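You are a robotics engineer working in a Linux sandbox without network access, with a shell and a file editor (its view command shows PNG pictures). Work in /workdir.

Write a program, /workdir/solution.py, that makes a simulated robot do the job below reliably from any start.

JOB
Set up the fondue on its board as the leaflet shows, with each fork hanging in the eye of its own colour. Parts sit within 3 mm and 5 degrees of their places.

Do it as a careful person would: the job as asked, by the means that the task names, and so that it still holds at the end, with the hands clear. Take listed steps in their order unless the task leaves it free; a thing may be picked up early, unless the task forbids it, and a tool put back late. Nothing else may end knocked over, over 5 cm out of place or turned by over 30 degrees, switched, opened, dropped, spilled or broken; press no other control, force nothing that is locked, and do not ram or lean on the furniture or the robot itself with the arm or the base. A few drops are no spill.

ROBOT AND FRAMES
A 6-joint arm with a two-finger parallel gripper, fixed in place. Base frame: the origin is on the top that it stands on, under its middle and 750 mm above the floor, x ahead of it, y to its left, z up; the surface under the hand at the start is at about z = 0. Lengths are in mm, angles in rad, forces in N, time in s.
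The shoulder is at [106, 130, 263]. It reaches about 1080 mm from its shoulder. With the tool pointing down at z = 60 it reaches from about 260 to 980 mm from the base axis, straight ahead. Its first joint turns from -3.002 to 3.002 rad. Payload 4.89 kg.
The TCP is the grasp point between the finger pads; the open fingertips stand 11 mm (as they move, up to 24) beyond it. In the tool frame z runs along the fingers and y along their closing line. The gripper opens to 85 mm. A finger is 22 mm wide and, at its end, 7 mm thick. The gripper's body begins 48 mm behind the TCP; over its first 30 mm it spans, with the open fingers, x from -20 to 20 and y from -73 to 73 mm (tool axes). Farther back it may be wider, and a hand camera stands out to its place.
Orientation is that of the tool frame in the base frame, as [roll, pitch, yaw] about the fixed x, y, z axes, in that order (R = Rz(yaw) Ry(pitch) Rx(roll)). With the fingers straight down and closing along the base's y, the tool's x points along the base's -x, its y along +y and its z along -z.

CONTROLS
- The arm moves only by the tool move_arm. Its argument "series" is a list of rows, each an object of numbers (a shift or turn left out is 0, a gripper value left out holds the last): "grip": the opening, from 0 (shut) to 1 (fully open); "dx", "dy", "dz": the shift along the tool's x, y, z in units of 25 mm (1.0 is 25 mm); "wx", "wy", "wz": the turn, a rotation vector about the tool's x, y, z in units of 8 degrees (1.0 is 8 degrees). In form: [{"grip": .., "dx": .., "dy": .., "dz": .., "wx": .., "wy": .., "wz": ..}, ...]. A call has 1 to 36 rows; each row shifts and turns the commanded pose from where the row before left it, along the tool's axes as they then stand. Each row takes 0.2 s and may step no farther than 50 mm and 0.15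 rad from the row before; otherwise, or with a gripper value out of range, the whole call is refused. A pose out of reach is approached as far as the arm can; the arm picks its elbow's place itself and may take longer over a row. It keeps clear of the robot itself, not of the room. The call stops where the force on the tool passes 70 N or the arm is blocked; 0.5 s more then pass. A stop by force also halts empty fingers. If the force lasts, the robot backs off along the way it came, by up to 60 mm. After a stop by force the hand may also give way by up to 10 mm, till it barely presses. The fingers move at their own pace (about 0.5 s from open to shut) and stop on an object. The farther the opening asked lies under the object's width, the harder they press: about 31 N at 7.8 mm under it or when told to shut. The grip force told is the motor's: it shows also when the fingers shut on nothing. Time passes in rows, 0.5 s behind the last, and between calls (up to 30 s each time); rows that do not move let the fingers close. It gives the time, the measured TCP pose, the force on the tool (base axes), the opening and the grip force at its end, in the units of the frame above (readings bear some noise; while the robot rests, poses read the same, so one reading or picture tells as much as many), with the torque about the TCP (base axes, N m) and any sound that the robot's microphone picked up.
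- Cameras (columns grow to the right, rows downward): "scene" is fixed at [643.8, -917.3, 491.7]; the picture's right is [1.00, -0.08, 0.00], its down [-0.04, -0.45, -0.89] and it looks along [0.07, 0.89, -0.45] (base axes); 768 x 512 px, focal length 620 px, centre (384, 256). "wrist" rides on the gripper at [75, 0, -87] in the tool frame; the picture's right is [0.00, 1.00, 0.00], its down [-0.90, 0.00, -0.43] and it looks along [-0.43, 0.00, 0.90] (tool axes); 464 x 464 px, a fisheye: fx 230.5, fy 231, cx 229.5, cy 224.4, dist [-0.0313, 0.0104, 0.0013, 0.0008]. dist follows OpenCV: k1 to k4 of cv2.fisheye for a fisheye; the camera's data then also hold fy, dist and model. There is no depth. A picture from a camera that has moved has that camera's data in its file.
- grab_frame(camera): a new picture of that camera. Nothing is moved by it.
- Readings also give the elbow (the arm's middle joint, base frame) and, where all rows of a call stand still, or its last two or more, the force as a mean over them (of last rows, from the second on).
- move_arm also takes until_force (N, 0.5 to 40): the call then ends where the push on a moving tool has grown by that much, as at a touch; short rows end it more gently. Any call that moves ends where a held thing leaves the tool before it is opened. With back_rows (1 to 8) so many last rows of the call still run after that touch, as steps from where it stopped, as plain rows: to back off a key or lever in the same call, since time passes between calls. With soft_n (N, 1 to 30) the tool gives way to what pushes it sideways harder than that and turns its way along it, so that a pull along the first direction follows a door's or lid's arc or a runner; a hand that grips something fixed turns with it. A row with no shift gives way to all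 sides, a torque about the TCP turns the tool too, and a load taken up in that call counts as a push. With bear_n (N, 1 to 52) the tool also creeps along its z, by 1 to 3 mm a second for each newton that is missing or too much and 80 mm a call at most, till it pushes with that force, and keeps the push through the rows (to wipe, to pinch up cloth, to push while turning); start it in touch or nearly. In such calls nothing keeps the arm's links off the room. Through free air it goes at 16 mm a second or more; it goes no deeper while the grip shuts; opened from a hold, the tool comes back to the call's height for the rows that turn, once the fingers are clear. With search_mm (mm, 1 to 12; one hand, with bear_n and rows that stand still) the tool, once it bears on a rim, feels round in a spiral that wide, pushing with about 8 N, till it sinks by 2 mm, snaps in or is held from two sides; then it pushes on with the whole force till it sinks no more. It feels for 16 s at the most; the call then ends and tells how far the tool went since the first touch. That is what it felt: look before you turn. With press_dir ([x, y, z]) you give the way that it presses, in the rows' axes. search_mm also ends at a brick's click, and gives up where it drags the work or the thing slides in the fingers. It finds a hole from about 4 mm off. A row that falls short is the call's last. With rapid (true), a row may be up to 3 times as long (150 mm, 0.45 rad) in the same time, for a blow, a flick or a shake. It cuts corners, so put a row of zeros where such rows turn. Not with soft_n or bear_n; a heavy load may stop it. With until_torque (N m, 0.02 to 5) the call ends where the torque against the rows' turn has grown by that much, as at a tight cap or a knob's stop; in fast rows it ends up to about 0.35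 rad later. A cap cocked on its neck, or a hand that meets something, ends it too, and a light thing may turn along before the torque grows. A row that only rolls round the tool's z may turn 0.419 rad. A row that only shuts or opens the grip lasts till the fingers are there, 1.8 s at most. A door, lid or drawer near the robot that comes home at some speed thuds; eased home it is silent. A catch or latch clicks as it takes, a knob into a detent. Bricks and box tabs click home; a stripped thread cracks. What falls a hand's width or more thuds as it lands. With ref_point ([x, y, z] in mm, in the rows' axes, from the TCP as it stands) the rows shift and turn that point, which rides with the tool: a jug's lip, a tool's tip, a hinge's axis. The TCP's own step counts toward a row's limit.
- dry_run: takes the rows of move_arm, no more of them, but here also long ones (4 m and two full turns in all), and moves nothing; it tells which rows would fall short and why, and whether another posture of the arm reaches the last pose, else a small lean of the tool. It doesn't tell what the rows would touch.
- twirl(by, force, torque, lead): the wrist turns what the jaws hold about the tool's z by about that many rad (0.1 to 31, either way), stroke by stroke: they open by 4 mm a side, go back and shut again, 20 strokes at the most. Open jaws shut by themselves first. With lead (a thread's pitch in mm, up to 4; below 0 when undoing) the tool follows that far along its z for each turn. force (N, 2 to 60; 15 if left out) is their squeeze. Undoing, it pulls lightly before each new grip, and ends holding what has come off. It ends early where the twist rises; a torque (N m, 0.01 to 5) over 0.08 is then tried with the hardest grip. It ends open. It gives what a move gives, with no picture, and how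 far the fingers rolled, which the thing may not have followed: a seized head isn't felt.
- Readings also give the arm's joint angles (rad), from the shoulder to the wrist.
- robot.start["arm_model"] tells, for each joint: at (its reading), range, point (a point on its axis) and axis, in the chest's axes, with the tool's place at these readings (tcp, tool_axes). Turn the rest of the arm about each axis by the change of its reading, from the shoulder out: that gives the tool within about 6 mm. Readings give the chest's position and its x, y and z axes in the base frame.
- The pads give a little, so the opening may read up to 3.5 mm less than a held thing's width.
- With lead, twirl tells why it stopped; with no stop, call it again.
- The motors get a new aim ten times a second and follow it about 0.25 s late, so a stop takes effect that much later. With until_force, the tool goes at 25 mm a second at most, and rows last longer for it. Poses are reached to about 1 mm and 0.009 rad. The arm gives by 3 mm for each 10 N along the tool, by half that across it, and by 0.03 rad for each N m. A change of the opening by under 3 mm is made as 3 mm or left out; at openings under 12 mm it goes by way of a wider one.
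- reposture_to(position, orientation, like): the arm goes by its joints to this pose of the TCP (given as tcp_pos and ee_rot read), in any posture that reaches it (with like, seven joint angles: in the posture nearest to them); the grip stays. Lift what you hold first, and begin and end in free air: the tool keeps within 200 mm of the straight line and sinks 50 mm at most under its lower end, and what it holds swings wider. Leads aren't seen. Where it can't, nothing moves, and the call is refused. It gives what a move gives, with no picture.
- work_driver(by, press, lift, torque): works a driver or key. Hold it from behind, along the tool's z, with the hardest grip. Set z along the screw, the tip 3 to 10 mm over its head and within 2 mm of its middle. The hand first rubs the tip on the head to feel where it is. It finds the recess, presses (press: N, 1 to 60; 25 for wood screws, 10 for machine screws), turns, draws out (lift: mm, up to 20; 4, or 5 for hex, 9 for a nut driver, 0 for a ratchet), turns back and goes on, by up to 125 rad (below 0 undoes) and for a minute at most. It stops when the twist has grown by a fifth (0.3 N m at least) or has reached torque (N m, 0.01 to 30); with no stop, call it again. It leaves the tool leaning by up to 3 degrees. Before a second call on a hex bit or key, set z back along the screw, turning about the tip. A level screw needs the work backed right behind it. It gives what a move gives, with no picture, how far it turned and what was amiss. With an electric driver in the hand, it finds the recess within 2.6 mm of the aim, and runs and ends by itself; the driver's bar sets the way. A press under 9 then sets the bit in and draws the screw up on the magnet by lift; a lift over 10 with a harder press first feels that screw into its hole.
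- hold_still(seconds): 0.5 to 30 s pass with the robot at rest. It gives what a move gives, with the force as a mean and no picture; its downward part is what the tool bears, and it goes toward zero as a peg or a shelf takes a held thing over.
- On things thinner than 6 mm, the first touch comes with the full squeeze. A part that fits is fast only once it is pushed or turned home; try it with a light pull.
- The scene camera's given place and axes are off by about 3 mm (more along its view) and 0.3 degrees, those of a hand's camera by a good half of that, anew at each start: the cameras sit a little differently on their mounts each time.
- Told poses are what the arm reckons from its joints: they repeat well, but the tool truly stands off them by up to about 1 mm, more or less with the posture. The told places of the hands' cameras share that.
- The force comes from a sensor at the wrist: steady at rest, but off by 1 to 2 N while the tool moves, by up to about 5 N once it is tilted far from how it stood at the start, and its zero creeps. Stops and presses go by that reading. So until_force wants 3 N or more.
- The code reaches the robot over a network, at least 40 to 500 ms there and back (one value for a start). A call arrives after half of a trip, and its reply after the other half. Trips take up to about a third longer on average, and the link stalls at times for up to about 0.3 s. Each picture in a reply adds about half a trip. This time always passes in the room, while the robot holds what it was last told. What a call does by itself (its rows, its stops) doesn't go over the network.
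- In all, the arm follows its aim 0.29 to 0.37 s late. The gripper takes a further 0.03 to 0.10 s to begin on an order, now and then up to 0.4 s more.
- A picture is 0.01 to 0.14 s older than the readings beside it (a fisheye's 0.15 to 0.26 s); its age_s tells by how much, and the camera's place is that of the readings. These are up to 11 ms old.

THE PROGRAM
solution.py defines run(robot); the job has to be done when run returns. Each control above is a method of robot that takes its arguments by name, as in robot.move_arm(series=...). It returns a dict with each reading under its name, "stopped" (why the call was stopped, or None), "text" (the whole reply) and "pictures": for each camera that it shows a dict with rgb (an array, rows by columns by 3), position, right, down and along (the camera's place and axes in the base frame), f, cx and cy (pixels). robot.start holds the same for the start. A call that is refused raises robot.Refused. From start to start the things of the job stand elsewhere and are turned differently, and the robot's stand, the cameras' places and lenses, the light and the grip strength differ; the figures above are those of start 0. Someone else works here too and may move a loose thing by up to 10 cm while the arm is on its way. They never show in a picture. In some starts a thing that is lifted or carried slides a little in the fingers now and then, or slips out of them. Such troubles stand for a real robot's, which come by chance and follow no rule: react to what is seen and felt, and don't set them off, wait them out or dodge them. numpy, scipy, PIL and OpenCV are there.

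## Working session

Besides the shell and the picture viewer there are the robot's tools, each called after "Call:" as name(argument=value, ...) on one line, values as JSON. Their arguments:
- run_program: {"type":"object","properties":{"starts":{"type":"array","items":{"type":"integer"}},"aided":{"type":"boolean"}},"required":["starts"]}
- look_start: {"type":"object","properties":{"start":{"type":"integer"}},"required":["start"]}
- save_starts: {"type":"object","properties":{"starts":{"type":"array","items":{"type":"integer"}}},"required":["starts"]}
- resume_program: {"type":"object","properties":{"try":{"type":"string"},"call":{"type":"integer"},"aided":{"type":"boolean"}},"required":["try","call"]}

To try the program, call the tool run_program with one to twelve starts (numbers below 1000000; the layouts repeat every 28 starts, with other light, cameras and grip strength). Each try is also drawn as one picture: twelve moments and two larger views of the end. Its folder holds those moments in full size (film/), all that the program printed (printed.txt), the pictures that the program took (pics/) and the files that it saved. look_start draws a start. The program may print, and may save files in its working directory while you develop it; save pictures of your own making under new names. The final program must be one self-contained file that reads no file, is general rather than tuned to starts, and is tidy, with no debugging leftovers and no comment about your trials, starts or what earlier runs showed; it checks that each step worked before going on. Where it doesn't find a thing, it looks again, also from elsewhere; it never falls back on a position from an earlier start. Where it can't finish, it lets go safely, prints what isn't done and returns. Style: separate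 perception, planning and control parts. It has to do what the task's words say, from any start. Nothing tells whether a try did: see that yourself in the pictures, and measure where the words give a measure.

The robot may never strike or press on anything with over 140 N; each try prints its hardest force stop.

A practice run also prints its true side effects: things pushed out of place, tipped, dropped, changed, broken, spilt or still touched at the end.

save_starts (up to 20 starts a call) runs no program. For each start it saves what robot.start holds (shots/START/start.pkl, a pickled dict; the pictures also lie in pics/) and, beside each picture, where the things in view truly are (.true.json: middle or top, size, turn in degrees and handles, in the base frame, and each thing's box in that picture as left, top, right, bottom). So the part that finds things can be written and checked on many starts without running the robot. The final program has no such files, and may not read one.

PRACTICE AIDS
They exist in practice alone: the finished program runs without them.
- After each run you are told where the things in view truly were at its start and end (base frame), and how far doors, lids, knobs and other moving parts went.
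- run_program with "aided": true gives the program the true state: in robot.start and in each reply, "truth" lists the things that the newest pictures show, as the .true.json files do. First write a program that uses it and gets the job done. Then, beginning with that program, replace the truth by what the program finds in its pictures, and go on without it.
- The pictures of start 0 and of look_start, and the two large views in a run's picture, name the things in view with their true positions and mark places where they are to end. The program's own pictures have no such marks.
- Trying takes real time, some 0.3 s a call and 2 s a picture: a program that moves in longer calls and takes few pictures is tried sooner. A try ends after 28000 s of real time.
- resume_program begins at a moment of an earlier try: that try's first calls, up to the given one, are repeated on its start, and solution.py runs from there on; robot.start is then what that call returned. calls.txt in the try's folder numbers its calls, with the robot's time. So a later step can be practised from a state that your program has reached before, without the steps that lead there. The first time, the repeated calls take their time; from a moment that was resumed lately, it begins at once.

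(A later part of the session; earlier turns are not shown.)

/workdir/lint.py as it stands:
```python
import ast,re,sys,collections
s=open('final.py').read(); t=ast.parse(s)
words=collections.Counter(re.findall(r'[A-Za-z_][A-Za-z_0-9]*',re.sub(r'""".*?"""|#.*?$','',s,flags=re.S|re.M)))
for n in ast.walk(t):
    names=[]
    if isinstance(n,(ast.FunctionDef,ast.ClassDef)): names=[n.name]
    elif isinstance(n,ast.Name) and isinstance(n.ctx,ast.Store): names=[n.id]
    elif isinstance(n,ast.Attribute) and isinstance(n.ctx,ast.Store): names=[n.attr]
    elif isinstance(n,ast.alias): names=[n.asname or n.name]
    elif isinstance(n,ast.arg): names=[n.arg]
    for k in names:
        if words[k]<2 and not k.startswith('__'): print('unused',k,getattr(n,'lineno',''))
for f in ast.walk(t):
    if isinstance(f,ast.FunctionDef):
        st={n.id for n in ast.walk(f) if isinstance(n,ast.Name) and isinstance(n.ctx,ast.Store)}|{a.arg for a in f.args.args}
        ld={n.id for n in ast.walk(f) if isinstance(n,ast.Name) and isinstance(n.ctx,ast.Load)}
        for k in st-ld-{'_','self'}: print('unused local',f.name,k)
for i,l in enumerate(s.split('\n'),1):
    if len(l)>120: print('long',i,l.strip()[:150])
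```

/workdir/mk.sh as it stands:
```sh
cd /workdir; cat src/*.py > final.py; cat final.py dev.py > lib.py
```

Call:
run_program(starts=[125,128,129,130,131,132,133,134,135,136], aided=true)

```text
start 125: the program ran to its end; ended at 691 s after 388 calls; force stops 0; side effects: none; picture: runs/025_start125/film.png
truly, at the start (base frame, mm): fondue board middle [552.0, -15.0, 68.0], turned 43.0 degrees; burner cup middle [1019.0, 190.0, 12.0], turned -64.0 degrees; fuel tin middle [565.0, -201.0, 20.0], turned 31.0 degrees; flame ring middle [658.0, -176.0, 8.0], turned 77.0 degrees; snuffer middle [781.0, -17.0, 16.0], turned 99.0 degrees; iron stand middle [902.0, 36.0, 43.0], turned -48.0 degrees; fondue pot middle [848.0, 201.0, 36.0], turned -46.0 degrees; pot lid middle [315.0, -154.0, 20.0], turned 39.0 degrees; fondue fork middle [480.0, -321.0, 20.0], turned -37.0 degrees; fondue fork middle [451.0, -300.0, 20.0], turned -37.0 degrees; fondue fork middle [422.0, -278.0, 20.0], turned -37.0 degrees; fondue fork middle [393.0, -257.0, 20.0], turned -37.0 degrees; fork rest middle [435.0, -291.0, 12.0], turned -127.0 degrees
truly, at the end (base frame, mm): fondue board middle [552.0, -15.0, 68.0], turned 43.0 degrees; burner cup middle [507.0, -57.0, 30.0], turned -1.0 degrees; fuel tin middle [507.0, -56.0, 42.0], turned 43.0 degrees; flame ring middle [508.0, -56.0, 58.0], turned 83.0 degrees; snuffer middle [624.0, -18.0, 34.0], turned 99.0 degrees; iron stand middle [507.0, -56.0, 61.0], turned -77.0 degrees; fondue pot middle [528.0, -77.0, 133.0], turned 42.0 degrees; pot lid middle [508.0, -55.0, 182.0], turned 75.0 degrees; fondue fork middle [626.0, 79.0, 113.0], turned -23.0 degrees; fondue fork middle [677.0, 22.0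, 113.0], turned 20.0 degrees; fondue fork middle [599.0, 106.0, 113.0], turned -9.0 degrees; fondue fork middle [651.0, 51.0, 113.0], turned 77.0 degrees; leaflet middle [463.0, 279.0, 133.0], turned 32.0 degrees
The fondue is set up.
18 ?fuel tin | 18 fuel tin: it is not where it was

start 128: the program ran to its end; ended at 851 s after 481 calls; force stops 0; side effects: none; picture: runs/025_start128/film.png
truly, at the start (base frame, mm): fondue board middle [477.0, -426.0, 68.0], turned -2.0 degrees; burner cup middle [950.0, -551.0, 12.0], turned -119.0 degrees; fuel tin middle [318.0, -612.0, 20.0], turned -178.0 degrees; flame ring middle [458.0, -603.0, 8.0], turned 84.0 degrees; snuffer middle [593.0, -635.0, 16.0], turned -81.0 degrees; iron stand middle [769.0, -574.0, 43.0], turned -100.0 degrees; fondue pot middle [801.0, -391.0, 36.0], turned 100.0 degrees; pot lid middle [203.0, -293.0, 20.0], turned -27.0 degrees; fondue fork middle [159.0, -610.0, 20.0], turned -98.0 degrees; fondue fork middle [164.0, -575.0, 20.0], turned -98.0 degrees; fondue fork middle [168.0, -539.0, 20.0], turned -98.0 degrees; fondue fork middle [173.0, -503.0, 20.0], turned -98.0 degrees; fork rest middle [164.0, -557.0, 12.0], turned 172.0 degrees; leaflet middle [635.0, -143.0, 133.0], turned -4.0 degrees
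truly, at the end (base frame, mm): fondue board middle [518.0, -359.0, 68.0], turned 0.0 degrees; burner cup middle [457.0, -360.0, 30.0], turned -74.0 degrees; fuel tin middle [457.0, -360.0, 42.0], turned -154.0 degrees; flame ring middle [457.0, -359.0, 58.0], turned 96.0 degrees; snuffer middle [569.0, -410.0, 34.0], turned -46.0 degrees; iron stand middle [458.0, -359.0, 61.0], turned -120.0 degrees; fondue pot middle [458.0, -389.0, 133.0], turned 0.0 degrees; pot lid middle [457.0, -360.0, 182.0], turned 9.0 degrees; fondue fork middle [636.0, -341.0, 113.0], turned 62.0 degrees; fondue fork middle [636.0, -417.0, 113.0], turned 35.0 degrees; fondue fork middle [636.0, -303.0, 113.0], turned 77.0 degrees; fondue fork middle [636.0, -379.0, 113.0], turned 40.0 degrees; leaflet middle [635.0, -143.0, 133.0], turned -4.0 degrees
The fondue is set up.
9 ?fondue board

start 129: the program ran to its end; ended at 695 s after 401 calls; force stops 0; side effects: none; picture: runs/025_start129/film.png
truly, at the start (base frame, mm): fondue board middle [610.0, 43.0, 68.0], turned 41.0 degrees; burner cup middle [972.0, 200.0, 12.0], turned 132.0 degrees; fuel tin middle [632.0, -170.0, 20.0], turned 153.0 degrees; flame ring middle [740.0, -130.0, 8.0], turned 128.0 degrees; snuffer middle [812.0, -6.0, 16.0], turned -119.0 degrees; iron stand middle [919.0, 67.0, 43.0], turned 50.0 degrees; fondue pot middle [823.0, 256.0, 36.0], turned -62.0 degrees; pot lid middle [419.0, -157.0, 20.0], turned 42.0 degrees; fondue fork middle [553.0, -346.0, 20.0], turned -55.0 degrees; fondue fork middle [532.0, -316.0, 20.0], turned -55.0 degrees; fondue fork middle [511.0, -287.0, 20.0], turned -55.0 degrees; fondue fork middle [490.0, -258.0, 20.0], turned -55.0 degrees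; leaflet middle [582.0, 359.0, 133.0], turned 44.0 degrees
truly, at the end (base frame, mm): fondue board middle [610.0, 43.0, 68.0], turned 41.0 degrees; burner cup middle [565.0, 3.0, 30.0], turned 137.0 degrees; fuel tin middle [565.0, 3.0, 42.0], turned 170.0 degrees; flame ring middle [564.0, 3.0, 58.0], turned 139.0 degrees; snuffer middle [681.0, 39.0, 34.0], turned -89.0 degrees; iron stand middle [564.0, 3.0, 61.0], turned 41.0 degrees; fondue pot middle [584.0, -20.0, 133.0], turned 41.0 degrees; pot lid middle [564.0, 3.0, 182.0], turned 72.0 degrees; fondue fork middle [686.0, 135.0, 113.0], turned 86.0 degrees; fondue fork middle [735.0, 78.0, 113.0], turned 18.0 degrees; fondue fork middle [661.0, 163.0, 113.0], turned 96.0 degrees; fondue fork middle [711.0, 106.0, 113.0], turned 84.0 degrees; leaflet middle [582.0, 359.0, 133.0], turned 44.0 degrees
The fondue is set up.
15 ?iron stand | 15 burner cup: something near it has moved

start 130: the program ran to its end; ended at 822 s after 452 calls; force stops 0; side effects: none; picture: runs/025_start130/film.png
truly, at the start (base frame, mm): fondue board middle [569.0, -68.0, 68.0], turned 7.0 degrees; burner cup middle [999.0, -287.0, 12.0], turned -95.0 degrees; fuel tin middle [501.0, -273.0, 20.0], turned -134.0 degrees; flame ring middle [600.0, -255.0, 8.0], turned -168.0 degrees; snuffer middle [678.0, -292.0, 16.0], turned 148.0 degrees; iron stand middle [880.0, -203.0, 43.0], turned 4.0 degrees; fondue pot middle [868.0, -31.0, 36.0], turned 99.0 degrees; pot lid middle [271.0, -43.0, 20.0], turned -8.0 degrees; fondue fork middle [290.0, -268.0, 20.0], turned -92.0 degrees; fondue fork middle [291.0, -232.0, 20.0], turned -92.0 degrees; fondue fork middle [292.0, -196.0, 20.0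], turned -92.0 degrees; fondue fork middle [293.0, -160.0, 20.0], turned -92.0 degrees; leaflet middle [677.0, 200.0, 133.0], turned -2.0 degrees
truly, at the end (base frame, mm): fondue board middle [569.0, -68.0, 68.0], turned 7.0 degrees; burner cup middle [509.0, -76.0, 30.0], turned 14.0 degrees; fuel tin middle [509.0, -76.0, 42.0], turned -115.0 degrees; flame ring middle [509.0, -75.0, 58.0], turned -161.0 degrees; snuffer middle [626.0, -112.0, 34.0], turned 168.0 degrees; iron stand middle [508.0, -76.0, 61.0], turned 7.0 degrees; fondue pot middle [512.0, -105.0, 133.0], turned 6.0 degrees; pot lid middle [510.0, -76.0, 182.0], turned -7.0 degrees; fondue fork middle [684.0, -36.0, 113.0], turned 64.0 degrees; fondue fork middle [693.0, -111.0, 113.0], turned 8.0 degrees; fondue fork middle [679.0, 2.0, 113.0], turned 75.0 degrees; fondue fork middle [688.0, -73.0, 113.0], turned 100.0 degrees; leaflet middle [677.0, 200.0, 133.0], turned -2.0 degrees
The fondue is set up.

start 131: the program ran to its end; ended at 896 s after 467 calls; force stops 0; side effects: none; picture: runs/025_start131/film.png
truly, at the start (base frame, mm): fondue board middle [486.0, -430.0, 68.0], turned -12.0 degrees; burner cup middle [964.0, -511.0, 12.0], turned 93.0 degrees; fuel tin middle [364.0, -628.0, 20.0], turned 45.0 degrees; flame ring middle [452.0, -628.0, 8.0], turned 103.0 degrees; snuffer middle [568.0, -623.0, 16.0], turned 10.0 degrees; iron stand middle [762.0, -612.0, 43.0], turned 45.0 degrees; fondue pot middle [806.0, -421.0, 36.0], turned 87.0 degrees; pot lid middle [210.0, -339.0, 20.0], turned -19.0 degrees; fondue fork middle [149.0, -615.0, 20.0], turned -80.0 degrees; fondue fork middle [143.0, -580.0, 20.0], turned -80.0 degrees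; fondue fork middle [137.0, -544.0, 20.0], turned -80.0 degrees; fondue fork middle [131.0, -509.0, 20.0], turned -80.0 degrees; fork rest middle [138.0, -563.0, 12.0], turned -170.0 degrees
truly, at the end (base frame, mm): fondue board middle [486.0, -430.0, 68.0], turned -12.0 degrees; burner cup middle [427.0, -418.0, 30.0], turned 130.0 degrees; flame ring middle [428.0, -418.0, 58.0], turned 108.0 degrees; snuffer middle [527.0, -490.0, 34.0], turned 34.0 degrees; iron stand middle [427.0, -418.0, 61.0], turned -11.0 degrees; fondue pot middle [421.0, -447.0, 133.0], turned -10.0 degrees; pot lid middle [428.0, -418.0, 182.0], turned 11.0 degrees; fondue fork middle [606.0, -435.0, 113.0], turned -17.0 degrees; fondue fork middle [590.0, -509.0, 113.0], turned -18.0 degrees; fondue fork middle [614.0, -398.0, 113.0], turned 69.0 degrees; fondue fork middle [598.0, -473.0, 113.0], turned -16.0 degrees; leaflet middle [597.0, -143.0, 133.0], turned 1.0 degrees
The fondue is set up.

start 132: the program ran to its end; ended at 948 s after 443 calls; force stops 0; side effects: none; picture: runs/025_start132/film.png
truly, at the start (base frame, mm): fondue board middle [602.0, -123.0, 68.0], turned -5.0 degrees; burner cup middle [1048.0, -247.0, 12.0], turned -166.0 degrees; fuel tin middle [512.0, -335.0, 20.0], turned -85.0 degrees; flame ring middle [635.0, -310.0, 8.0], turned 16.0 degrees; snuffer middle [714.0, -302.0, 16.0], turned -1.0 degrees; iron stand middle [863.0, -285.0, 43.0], turned -24.0 degrees; fondue pot middle [933.0, -99.0, 36.0], turned 81.0 degrees; pot lid middle [323.0, 23.0, 20.0], turned -85.0 degrees; fondue fork middle [342.0, -281.0, 20.0], turned -81.0 degrees; fondue fork middle [336.0, -246.0, 20.0], turned -81.0 degrees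; fondue fork middle [331.0, -210.0, 20.0], turned -81.0 degrees; fondue fork middle [325.0, -174.0, 20.0], turned -81.0 degrees; leaflet middle [740.0, 173.0, 133.0], turned -15.0 degrees
truly, at the end (base frame, mm): fondue board middle [602.0, -123.0, 68.0], turned -5.0 degrees; burner cup middle [543.0, -118.0, 30.0], turned -93.0 degrees; fuel tin middle [543.0, -118.0, 42.0], turned -65.0 degrees; flame ring middle [543.0, -118.0, 58.0], turned 29.0 degrees; snuffer middle [650.0, -177.0, 34.0], turned 6.0 degrees; iron stand middle [542.0, -118.0, 61.0], turned -5.0 degrees; fondue pot middle [539.0, -148.0, 133.0], turned -5.0 degrees; pot lid middle [542.0, -117.0, 182.0], turned -107.0 degrees; fondue fork middle [721.0, -114.0, 113.0], turned 95.0 degrees; fondue fork middle [715.0, -189.0, 113.0], turned 1.0 degrees; fondue fork middle [724.0, -75.0, 113.0], turned 54.0 degrees; fondue fork middle [718.0, -151.0, 113.0], turned -12.0 degrees; leaflet middle [740.0, 173.0, 133.0], turned -15.0 degrees
The fondue is set up.

start 133: the program ran to its end; ended at 792 s after 459 calls; force stops 0; side effects: none; picture: runs/025_start133/film.png
truly, at the start (base frame, mm): fondue board middle [601.0, -187.0, 68.0], turned -7.0 degrees; burner cup middle [995.0, -313.0, 12.0], turned 94.0 degrees; fuel tin middle [474.0, -392.0, 20.0], turned -53.0 degrees; flame ring middle [564.0, -363.0, 8.0], turned -21.0 degrees; snuffer middle [668.0, -393.0, 16.0], turned 169.0 degrees; iron stand middle [819.0, -380.0, 43.0], turned -3.0 degrees; fondue pot middle [909.0, -151.0, 36.0], turned 69.0 degrees; pot lid middle [330.0, -57.0, 20.0], turned 21.0 degrees; fondue fork middle [253.0, -316.0, 20.0], turned -58.0 degrees; fondue fork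 middle [234.0, -285.0, 20.0], turned -58.0 degrees; fondue fork middle [215.0, -255.0, 20.0], turned -58.0 degrees; fondue fork middle [196.0, -224.0, 20.0], turned -58.0 degrees; leaflet middle [731.0, 98.0, 133.0], turned 6.0 degrees
truly, at the end (base frame, mm): fondue board middle [601.0, -187.0, 68.0], turned -7.0 degrees; burner cup middle [541.0, -179.0, 30.0], turned 80.0 degrees; fuel tin middle [541.0, -179.0, 42.0], turned -36.0 degrees; flame ring middle [542.0, -179.0, 58.0], turned -10.0 degrees; snuffer middle [646.0, -243.0, 34.0], turned 179.0 degrees; iron stand middle [541.0, -179.0, 61.0], turned -7.0 degrees; fondue pot middle [537.0, -208.0, 133.0], turned -7.0 degrees; pot lid middle [540.0, -179.0, 182.0], turned 2.0 degrees; fondue fork middle [720.0, -183.0, 113.0], turned 32.0 degrees; fondue fork middle [710.0, -258.0, 113.0], turned 44.0 degrees; fondue fork middle [725.0, -145.0, 113.0], turned 52.0 degrees; fondue fork middle [715.0, -221.0, 113.0], turned 15.0 degrees; leaflet middle [731.0, 98.0, 133.0], turned 6.0 degrees
The fondue is set up.

start 134: the program ran to its end; ended at 805 s after 439 calls; force stops 0; side effects: none; picture: runs/025_start134/film.png
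truly, at the start (base frame, mm): fondue board middle [644.0, -196.0, 68.0], turned -168.0 degrees; burner cup middle [1044.0, -295.0, 12.0], turned 110.0 degrees; fuel tin middle [531.0, -379.0, 20.0], turned -156.0 degrees; flame ring middle [639.0, -370.0, 8.0], turned 149.0 degrees; snuffer middle [777.0, -387.0, 16.0], turned 144.0 degrees; iron stand middle [915.0, -356.0, 43.0], turned 176.0 degrees; fondue pot middle [952.0, -156.0, 36.0], turned -89.0 degrees; pot lid middle [384.0, -137.0, 20.0], turned 7.0 degrees; fondue fork middle [284.0, -366.0, 20.0], turned -84.0 degrees; fondue fork middle [280.0, -331.0, 20.0], turned -84.0 degrees; fondue fork middle [276.0, -295.0, 20.0], turned -84.0 degrees; fondue fork middle [273.0, -259.0, 20.0], turned -84.0 degrees; fork rest middle [276.0, -313.0, 12.0], turned -174.0 degrees
truly, at the end (base frame, mm): fondue board middle [644.0, -196.0, 68.0], turned -168.0 degrees; burner cup middle [703.0, -184.0, 30.0], turned 38.0 degrees; fuel tin middle [703.0, -185.0, 42.0], turned -132.0 degrees; flame ring middle [702.0, -184.0, 58.0], turned 173.0 degrees; snuffer middle [582.0, -157.0, 34.0], turned 95.0 degrees; iron stand middle [702.0, -184.0, 61.0], turned -169.0 degrees; fondue pot middle [696.0, -153.0, 133.0], turned -169.0 degrees; pot lid middle [702.0, -184.0, 182.0], turned 25.0 degrees; fondue fork middle [531.0, -238.0, 113.0], turned 90.0 degrees; fondue fork middle [517.0, -163.0, 113.0], turned 40.0 degrees; fondue fork middle [540.0, -275.0, 113.0], turned 92.0 degrees; fondue fork middle [524.0, -201.0, 113.0], turned 91.0 degrees; leaflet middle [763.0, 142.0, 133.0], turned -10.0 degrees
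The fondue is set up.

start 135: the program ran to its end; ended at 782 s after 413 calls; force stops 0; side effects: none; picture: runs/025_start135/film.png
truly, at the start (base frame, mm): fondue board middle [670.0, -1.0, 68.0], turned 41.0 degrees; burner cup middle [1064.0, 206.0, 12.0], turned -147.0 degrees; fuel tin middle [535.0, 95.0, 20.0], turned -83.0 degrees; flame ring middle [709.0, -198.0, 8.0], turned -24.0 degrees; snuffer middle [988.0, 267.0, 16.0], turned -61.0 degrees; iron stand middle [936.0, 117.0, 43.0], turned 46.0 degrees; fondue pot middle [861.0, 312.0, 36.0], turned 129.0 degrees; pot lid middle [343.0, -54.0, 20.0], turned -69.0 degrees; fondue fork middle [502.0, -286.0, 20.0], turned -75.0 degrees; fondue fork middle [493.0, -251.0, 20.0], turned -75.0 degrees; fondue fork middle [484.0, -216.0, 20.0], turned -75.0 degrees; fondue fork middle [475.0, -181.0, 20.0], turned -75.0 degrees; leaflet middle [507.0, 329.0, 133.0], turned 51.0 degrees
truly, at the end (base frame, mm): fondue board middle [670.0, -1.0, 68.0], turned 41.0 degrees; burner cup middle [625.0, -40.0, 30.0], turned 115.0 degrees; fuel tin middle [625.0, -40.0, 42.0], turned -97.0 degrees; flame ring middle [625.0, -41.0, 58.0], turned -12.0 degrees; snuffer middle [743.0, -4.0, 34.0], turned -67.0 degrees; iron stand middle [624.0, -40.0, 61.0], turned 41.0 degrees; fondue pot middle [644.0, -62.0, 133.0], turned 42.0 degrees; pot lid middle [625.0, -40.0, 182.0], turned -69.0 degrees; fondue fork middle [745.0, 92.0, 113.0], turned 91.0 degrees; fondue fork middle [796.0, 35.0, 113.0], turned 13.0 degrees; fondue fork middle [721.0, 121.0, 113.0], turned 101.0 degrees; fondue fork middle [770.0, 63.0, 113.0], turned 59.0 degrees; leaflet middle [506.0,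 331.0, 133.0], turned 51.0 degrees
The fondue is set up.

start 136: the program ran to its end; ended at 722 s after 363 calls; force stops 0; side effects: none; picture: runs/025_start136/film.png
truly, at the start (base frame, mm): fondue board middle [630.0, 53.0, 68.0], turned 48.0 degrees; burner cup middle [1059.0, 176.0, 12.0], turned 75.0 degrees; fuel tin middle [681.0, -140.0, 20.0], turned 58.0 degrees; flame ring middle [809.0, -60.0, 8.0], turned -154.0 degrees; snuffer middle [845.0, 37.0, 16.0], turned -64.0 degrees; iron stand middle [948.0, 110.0, 43.0], turned 48.0 degrees; fondue pot middle [875.0, 292.0, 36.0], turned 138.0 degrees; pot lid middle [417.0, -107.0, 20.0], turned 43.0 degrees; fondue fork middle [581.0, -316.0, 20.0], turned -45.0 degrees; fondue fork middle [556.0, -290.0, 20.0], turned -45.0 degrees; fondue fork middle [531.0, -265.0, 20.0], turned -45.0 degrees; fondue fork middle [505.0, -239.0, 20.0], turned -45.0 degrees; fork rest middle [542.0, -279.0, 12.0], turned -135.0 degrees
truly, at the end (base frame, mm): fondue board middle [630.0, 53.0, 68.0], turned 48.0 degrees; burner cup middle [590.0, 9.0, 30.0], turned 3.0 degrees; fuel tin middle [590.0, 9.0, 42.0], turned 69.0 degrees; flame ring middle [590.0, 8.0, 58.0], turned -154.0 degrees; snuffer middle [702.0, 59.0, 34.0], turned -40.0 degrees; iron stand middle [589.0, 9.0, 61.0], turned 48.0 degrees; fondue pot middle [612.0, -11.0, 133.0], turned 48.0 degrees; pot lid middle [590.0, 9.0, 182.0], turned 67.0 degrees; fondue fork middle [695.0, 154.0, 113.0], turned 91.0 degrees; fondue fork middle [751.0, 103.0, 113.0], turned 20.0 degrees; fondue fork middle [666.0, 179.0, 113.0], turned 102.0 degrees; fondue fork middle [723.0, 129.0, 113.0], turned 89.0 degrees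; leaflet middle [518.0, 340.0, 133.0], turned 32.0 degrees
The fondue is set up.
18 burner cup short 6 True
```

```bash
cd /workdir; sed -n 60,170p src/a_head.py; cat src/d_kin.py; sh ev.sh 025_start131 0 200 | grep "fuel tin" | tail -4; awk 'length>120' final.py | wc -l; grep -n -i -E "truth|pickle|open\(|debug|trial|start [0-9]" final.py
```

```text
def carry(T, points):
    return np.asarray(points, float) @ T[:3, :3].T + T[:3, 3]


def moved(T, by):
    return pose(T[:3, 3] + by, T[:3, :3])


def flat(x, y, z=0.0, yaw=0.0):
    return shift(x, y, z) @ spin(Z, yaw)


def yaw_of(T):
    return np.arctan2(T[1, 0], T[0, 0])


def lean_of(T):
    return np.arccos(np.clip(T[2, 2], -1, 1))


def swing(a, b):
    """The least rotation that turns direction a into b."""
    axis = np.cross(a, b)
    return spin(unit(axis) if np.linalg.norm(axis) > 1e-9 else X, np.arctan2(np.linalg.norm(axis), a @ b))


def wrap(angle, period=TURN):
    return (angle + period / 2) % period - period / 2


def heading(angle):
    return np.stack([np.cos(angle), np.sin(angle), np.zeros_like(angle)], -1)


def hand_down(yaw=0.0, lean=0.0):
    """Fingers down, with the camera looking toward yaw; a positive lean points them away from yaw."""
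    return spin(Z, yaw) @ spin(Y, lean + np.pi)


def fingertip(gap):
    """How far the fingertips stand beyond the TCP; the fingers swing on parallel links."""
    return np.sqrt(57.5 ** 2 - (gap / 2 - 5.5) ** 2) - 33.2


@dataclass
class Box:
    frame: np.ndarray
    low: tuple
    high: tuple

    def placed(self, T):
        return Box(T @ self.frame, self.low, self.high)

    def distance(self, points):
        p = carry(inverse(self.frame), points)
        d = np.maximum(self.low - p, p - self.high)
        return np.linalg.norm(np.maximum(d, 0), axis=-1) + np.minimum(d.max(-1), 0)

    def hides(self, points, eye):
        back = inverse(self.frame)
        p = carry(back, points)
        d = carry(back, eye) - p + 1e-9
        a, b = (self.low - p) / d, (self.high - p) / d
        return np.maximum(np.minimum(a, b).max(-1), 0) < np.minimum(np.maximum(a, b).min(-1), 1)


@dataclass
class Tube:
    """A cylinder round its frame's z axis, hollow if it has a bore."""
    frame: np.ndarray
    radius: float
    low: float
    high: float
    bore: float = -1e3

    def placed(self, T):
        return Tube(T @ self.frame, self.radius, self.low, self.high, self.bore)

    def distance(self, points):
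        p = carry(inverse(self.frame), points)
        r = np.hypot(p[..., 0], p[..., 1])
        a = np.maximum(r - self.radius, self.bore - r)
        b = np.maximum(self.low - p[..., 2], p[..., 2] - self.high)
        return np.hypot(np.maximum(a, 0), np.maximum(b, 0)) + np.minimum(np.maximum(a, b), 0)

    def bottom(self):
        rise = self.frame[2, 2]
        return self.frame[2, 3] + min(self.low * rise, self.high * rise) - self.radius * np.sin(lean_of(self.frame))

    def hides(self, points, eye, skin=0.8):
        back = inverse(self.frame)
        p = carry(back, points)
        d = carry(back, eye) - p + 1e-9
        a, b = (self.low + skin - p[:, 2]) / d[:, 2], (self.high - skin - p[:, 2]) / d[:, 2]
        t0, t1 = np.maximum(np.minimum(a, b), 0), np.minimum(np.maximum(a, b), 1)
        nearest = np.clip(-np.sum(p[:, :2] * d[:, :2], 1) / np.sum(d[:, :2] ** 2, 1), t0, t1)
        r0, r1, rn = (np.linalg.norm(p[:, :2] + t[:, None] * d[:, :2], axis=1) for t in (t0, t1, nearest))
        return (t0 < t1) & (rn < self.radius - skin) & (np.maximum(r0, r1) > self.bore + skin)


def nearest(solids, points):
    """The distance of each point from the nearest of the solids."""
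    distance = np.full(points.shape[:-1], np.inf)
    for solid in solids:
        distance = np.minimum(distance, solid.distance(points))
    return distance


ORIGIN = np.eye(4)


# ======================================================================================
# Planning: kinematics and clearance
# ======================================================================================

class Kinematics:
    """Closed-form kinematics of the arm, for many postures at once."""

    def __init__(self, start):
        model = start["arm_model"]
        at, points = np.array(model["at"]), np.array(model["point"])
        side, reach = heading(at[0] + np.pi / 2), np.array(model["axis"][5])

        def in_plane(v):
            return np.linalg.norm(v - side * (v @ side))

        self.base = points[0] + start["chest position"]
        self.upper = in_plane(points[3] - points[1])
        self.fore = in_plane(points[4] - points[3])
        self.offset = (points[5] - points[0]) @ side
        self.link = abs((points[6] - points[5]) @ reach)
        self.tool = (model["tcp"] - points[5]) @ model["axis"][6]
        self.limits = np.delete(np.array(model["range"]), 2, axis=0)

    def links(self, q):
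        """For postures (n, 6): the sideways axis, elbow, three wrist points and tool poses."""
        q = np.atleast_2d(q)
        out, side = heading(q[:, 0]), heading(q[:, 0] + np.pi / 2)

        def raised(angle):
            return np.sin(angle)[:, None] * out + np.cos(angle)[:, None] * Z

        pitch = q[:, 1] + q[:, 2] - q[:, 3]
        link = raised(pitch + np.pi / 2)
        elbow = self.base + self.upper * raised(q[:, 1])
        first = elbow + self.fore * raised(q[:, 1] + q[:, 2])
        second = first + self.offset * side
        third = second + self.link * link
        z = np.cos(q[:, 4:5]) * side - np.sin(q[:, 4:5]) * raised(pitch)
        x = -np.cos(q[:, 5:6]) * link - np.sin(q[:, 5:6]) * np.cross(z, link)
        T = np.tile(np.eye(4), (len(q), 1, 1))
        T[:, :3] = np.stack([x, np.cross(z, x), z, third + self.tool * z], -1)
        return side, elbow, first, second, third, T

    def forward(self, q):
        return self.links(q)[-1]

    def solve(self, T):
        """Postures for poses (n, 4, 4), with the elbow up and the wrist bent as at the start; NaN where none is."""
        T = np.asarray(T).reshape(-1, 4, 4)
        x, z = T[:, :3, 0], T[:, :3, 2]
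        centre = T[:, :3, 3] - self.tool * z - self.base
        with np.errstate(invalid="ignore", divide="ignore"):
            q1 = np.arctan2(centre[:, 1], centre[:, 0]) - np.arcsin(self.offset / np.hypot(*centre[:, :2].T))
            out, side = heading(q1), heading(q1 + np.pi / 2)
            q5 = np.arccos(np.sum(side * z, 1))
            pitch = np.arctan2(-np.sum(z * out, 1), -z[:, 2])
            link = np.cos(pitch)[:, None] * out - np.sin(pitch)[:, None] * Z
            first = centre - self.link * link
            a, b = np.sum(first * out, 1), first[:, 2]
            q3 = np.arccos((a * a + b * b - self.upper ** 2 - self.fore ** 2) / (2 * self.upper * self.fore))
        q2 = np.arctan2(a, b) - np.arctan2(self.fore * np.sin(q3), self.upper + self.fore * np.cos(q3))
        q6 = np.arctan2(-np.sum(x * np.cross(z, link), 1), -np.sum(x * link, 1))
        middle = self.limits.mean(1)
        return middle + wrap(np.stack([q1, q2, q3, q2 + q3 - pitch, q5, q6], 1) - middle)

    def slack(self, q):
        """The angle left to the nearest joint limit or stretched-out posture."""
        room = np.minimum(q - self.limits[:, 0], self.limits[:, 1] - q)
        room[..., 2] = np.minimum(room[..., 2], q[..., 2] - 0.10)
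        return np.nan_to_num(np.minimum(room.min(-1), np.abs(q[..., 4]) - 0.25), nan=-1.0)


def finger_balls(gap):
    """Balls (x, y, z, radius) in the tool frame that cover the finger pads."""
    tip = fingertip(gap)
    return np.array([(x, s * (gap / 2 + 4), tip - back, 5) for s in (-1, 1) for x in (-6.5, 6.5)
                     for back in (5, 15, 26)])


def hand_balls(gap):
    """Balls that cover the finger links, the gripper's body and its camera."""
    tip = fingertip(gap)
    balls = [(0, 0, z, 40) for z in (-105, -130, -155)] + [(81, 0, -98, 22), (54, 0, -114, 18), (-30, 0, -105, 22)]
    for s in (-1, 1):
        balls += [(x, s * (gap / 2 + 8), tip - 36, 9) for x in (-6, 6)]
        balls += [(0, s * (gap / 2 + 10), tip - 53, 18), (0, s * (36 + gap / 4), -62, 19), (0, s * 18, -70, 24),
                  (0, s * (42 + gap / 5), -86, 14)]
    return np.array(balls, float)


ROBOT_PLATE = [Box(ORIGIN, (-125, -218, 55), (152, 115, 104)), Tube(ORIGIN, 105, 0, 60)]
ROBOT_COLUMNS = [Tube(shift(60), 76, 100, 200), Tube(shift(60), 62, 200, 330), Tube(shift(-85, -175), 50, 100, 1200)]


def segment_distance(points, a, b):
    """Distances of points (n, m, 3) from the segments a to b (n, 3)."""
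    ab = (b - a)[:, None]
    p = points - a[:, None]
    t = np.clip(np.sum(p * ab, -1) / np.sum(ab * ab, -1), 0, 1)
    return np.linalg.norm(p - t[..., None] * ab, axis=-1)


class Clearance:
    """How far the arm, the hand and a load stay beyond their safe distances from everything."""
    ARM_MARGINS = np.array([24, 26, 13])  # upper arm, forearm, wrist
    HAND_MARGIN, LOAD_MARGIN, PLATE_MARGIN, SELF_MARGIN = 5, 12, 14, 30

    def __init__(self, kinematics, solids, grasping=False):
        """For grasping, the pads may come down to the table and close to other things."""
        self.kin, self.solids, self.grasping = kinematics, list(solids), grasping

    def arm_balls(self, q):
        """Centres and radii of balls that cover the upper arm, the forearm and the wrist, and which link each is on."""
        side, elbow, first, second, third, T = self.kin.links(q)
        base, link, z = self.kin.base, unit(third - second), T[:, :3, 2]
        balls = [(base + (elbow - base) * t + 138 * side, 52, 0) for t in np.arange(0.3, 1, 0.1)]
        balls += [(elbow + side * d, 58, 0) for d in (0, 45, 90, 135, 160)]
        balls += [(elbow + (first - elbow) * t + 7 * side, 42, 1) for t in np.arange(0.13, 0.98, 0.07)]
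        balls += [(first + side * d, 42, 2) for d in (-13, 15, 43, 71, 100)]
        balls += [(second + link * d, 42, 2) for d in (-20, 8, 36, 64)]
        balls += [(third + z * d, 42, 2) for d in (-20, 6, 32, 58)]
        centres, radii, links = zip(*balls)
        return np.stack(centres, 1), np.array(radii, float), np.array(links), (side, elbow, first, T)

    def __call__(self, q, gap, load=None):
        """The least spare distance for each of the postures q; below zero is too close."""
        arm, arm_radii, links, (side, elbow, first, T) = self.arm_balls(q)
        groups = [(hand_balls(gap), self.HAND_MARGIN), (finger_balls(gap), 1 if self.grasping else 10)]
        if load is not None:
            groups.append((load, self.LOAD_MARGIN))
        local = np.vstack([balls for balls, _ in groups])
        riding = np.einsum("nij,mj->nmi", T[:, :3, :3], local[:, :3]) + T[:, None, :3, 3]
        centres, radii = np.concatenate([arm, riding], 1), np.r_[arm_radii, local[:, 3]]
        margins = np.concatenate([self.ARM_MARGINS[links]] + [np.full(len(g), m) for g, m in groups])
        links = np.r_[links, np.full(len(local), 3)]
        is_pad = margins == 1

        things = np.where(is_pad, centres[..., 2] + 40, centres[..., 2])
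        low = centres[..., 2] - radii < 340
        things[low] = np.minimum(things[low], nearest(self.solids, centres[low]))
        spare = (things - radii - margins) * np.where(is_pad, 5, 1)

        base = np.broadcast_to(self.kin.base, side.shape)
        plate = nearest(ROBOT_PLATE, centres) - self.PLATE_MARGIN
        column = np.minimum(nearest(ROBOT_COLUMNS, centres), segment_distance(centres, base, base + 140 * side) - 62)
        upper = segment_distance(centres, base + 138 * side, elbow + 138 * side) - 52
        fore = segment_distance(centres, elbow + 7 * side, first + 7 * side) - 42
        itself = np.min([np.where(links > k, distance, np.inf) for k, distance in enumerate((column, upper, fore))], 0)
        itself -= np.where(margins == self.LOAD_MARGIN, self.LOAD_MARGIN, self.SELF_MARGIN)
        return np.minimum(spare, np.minimum(plate, itself) - radii).min(1)
28 262s measure fuel tin 0.72/230 err 0.7,-0.4,0.1 tilt 0
29 289s lower fuel tin 0.1 err 0.8,0.5,0.4 tilt 0
29 289s is_home fuel tin True err 0.8,0.5,0.4 tilt 0
79 895s fit_in_seat fuel tin 0.00/0 err 1.0,0.3,0.0 tilt 0
0
```

```bash
cd /workdir; sh mk.sh; python lint.py; cp final.py solution.py; ls runs/025_start136; md5sum solution.py
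```

```text
unused run 2266
calls.txt
events.txt
film
film.png
pics
printed.txt
sends.txt
solution.py
views.pkl
858f1f130fb16fbf5c69ba2ddbf1ba8c  solution.py
```

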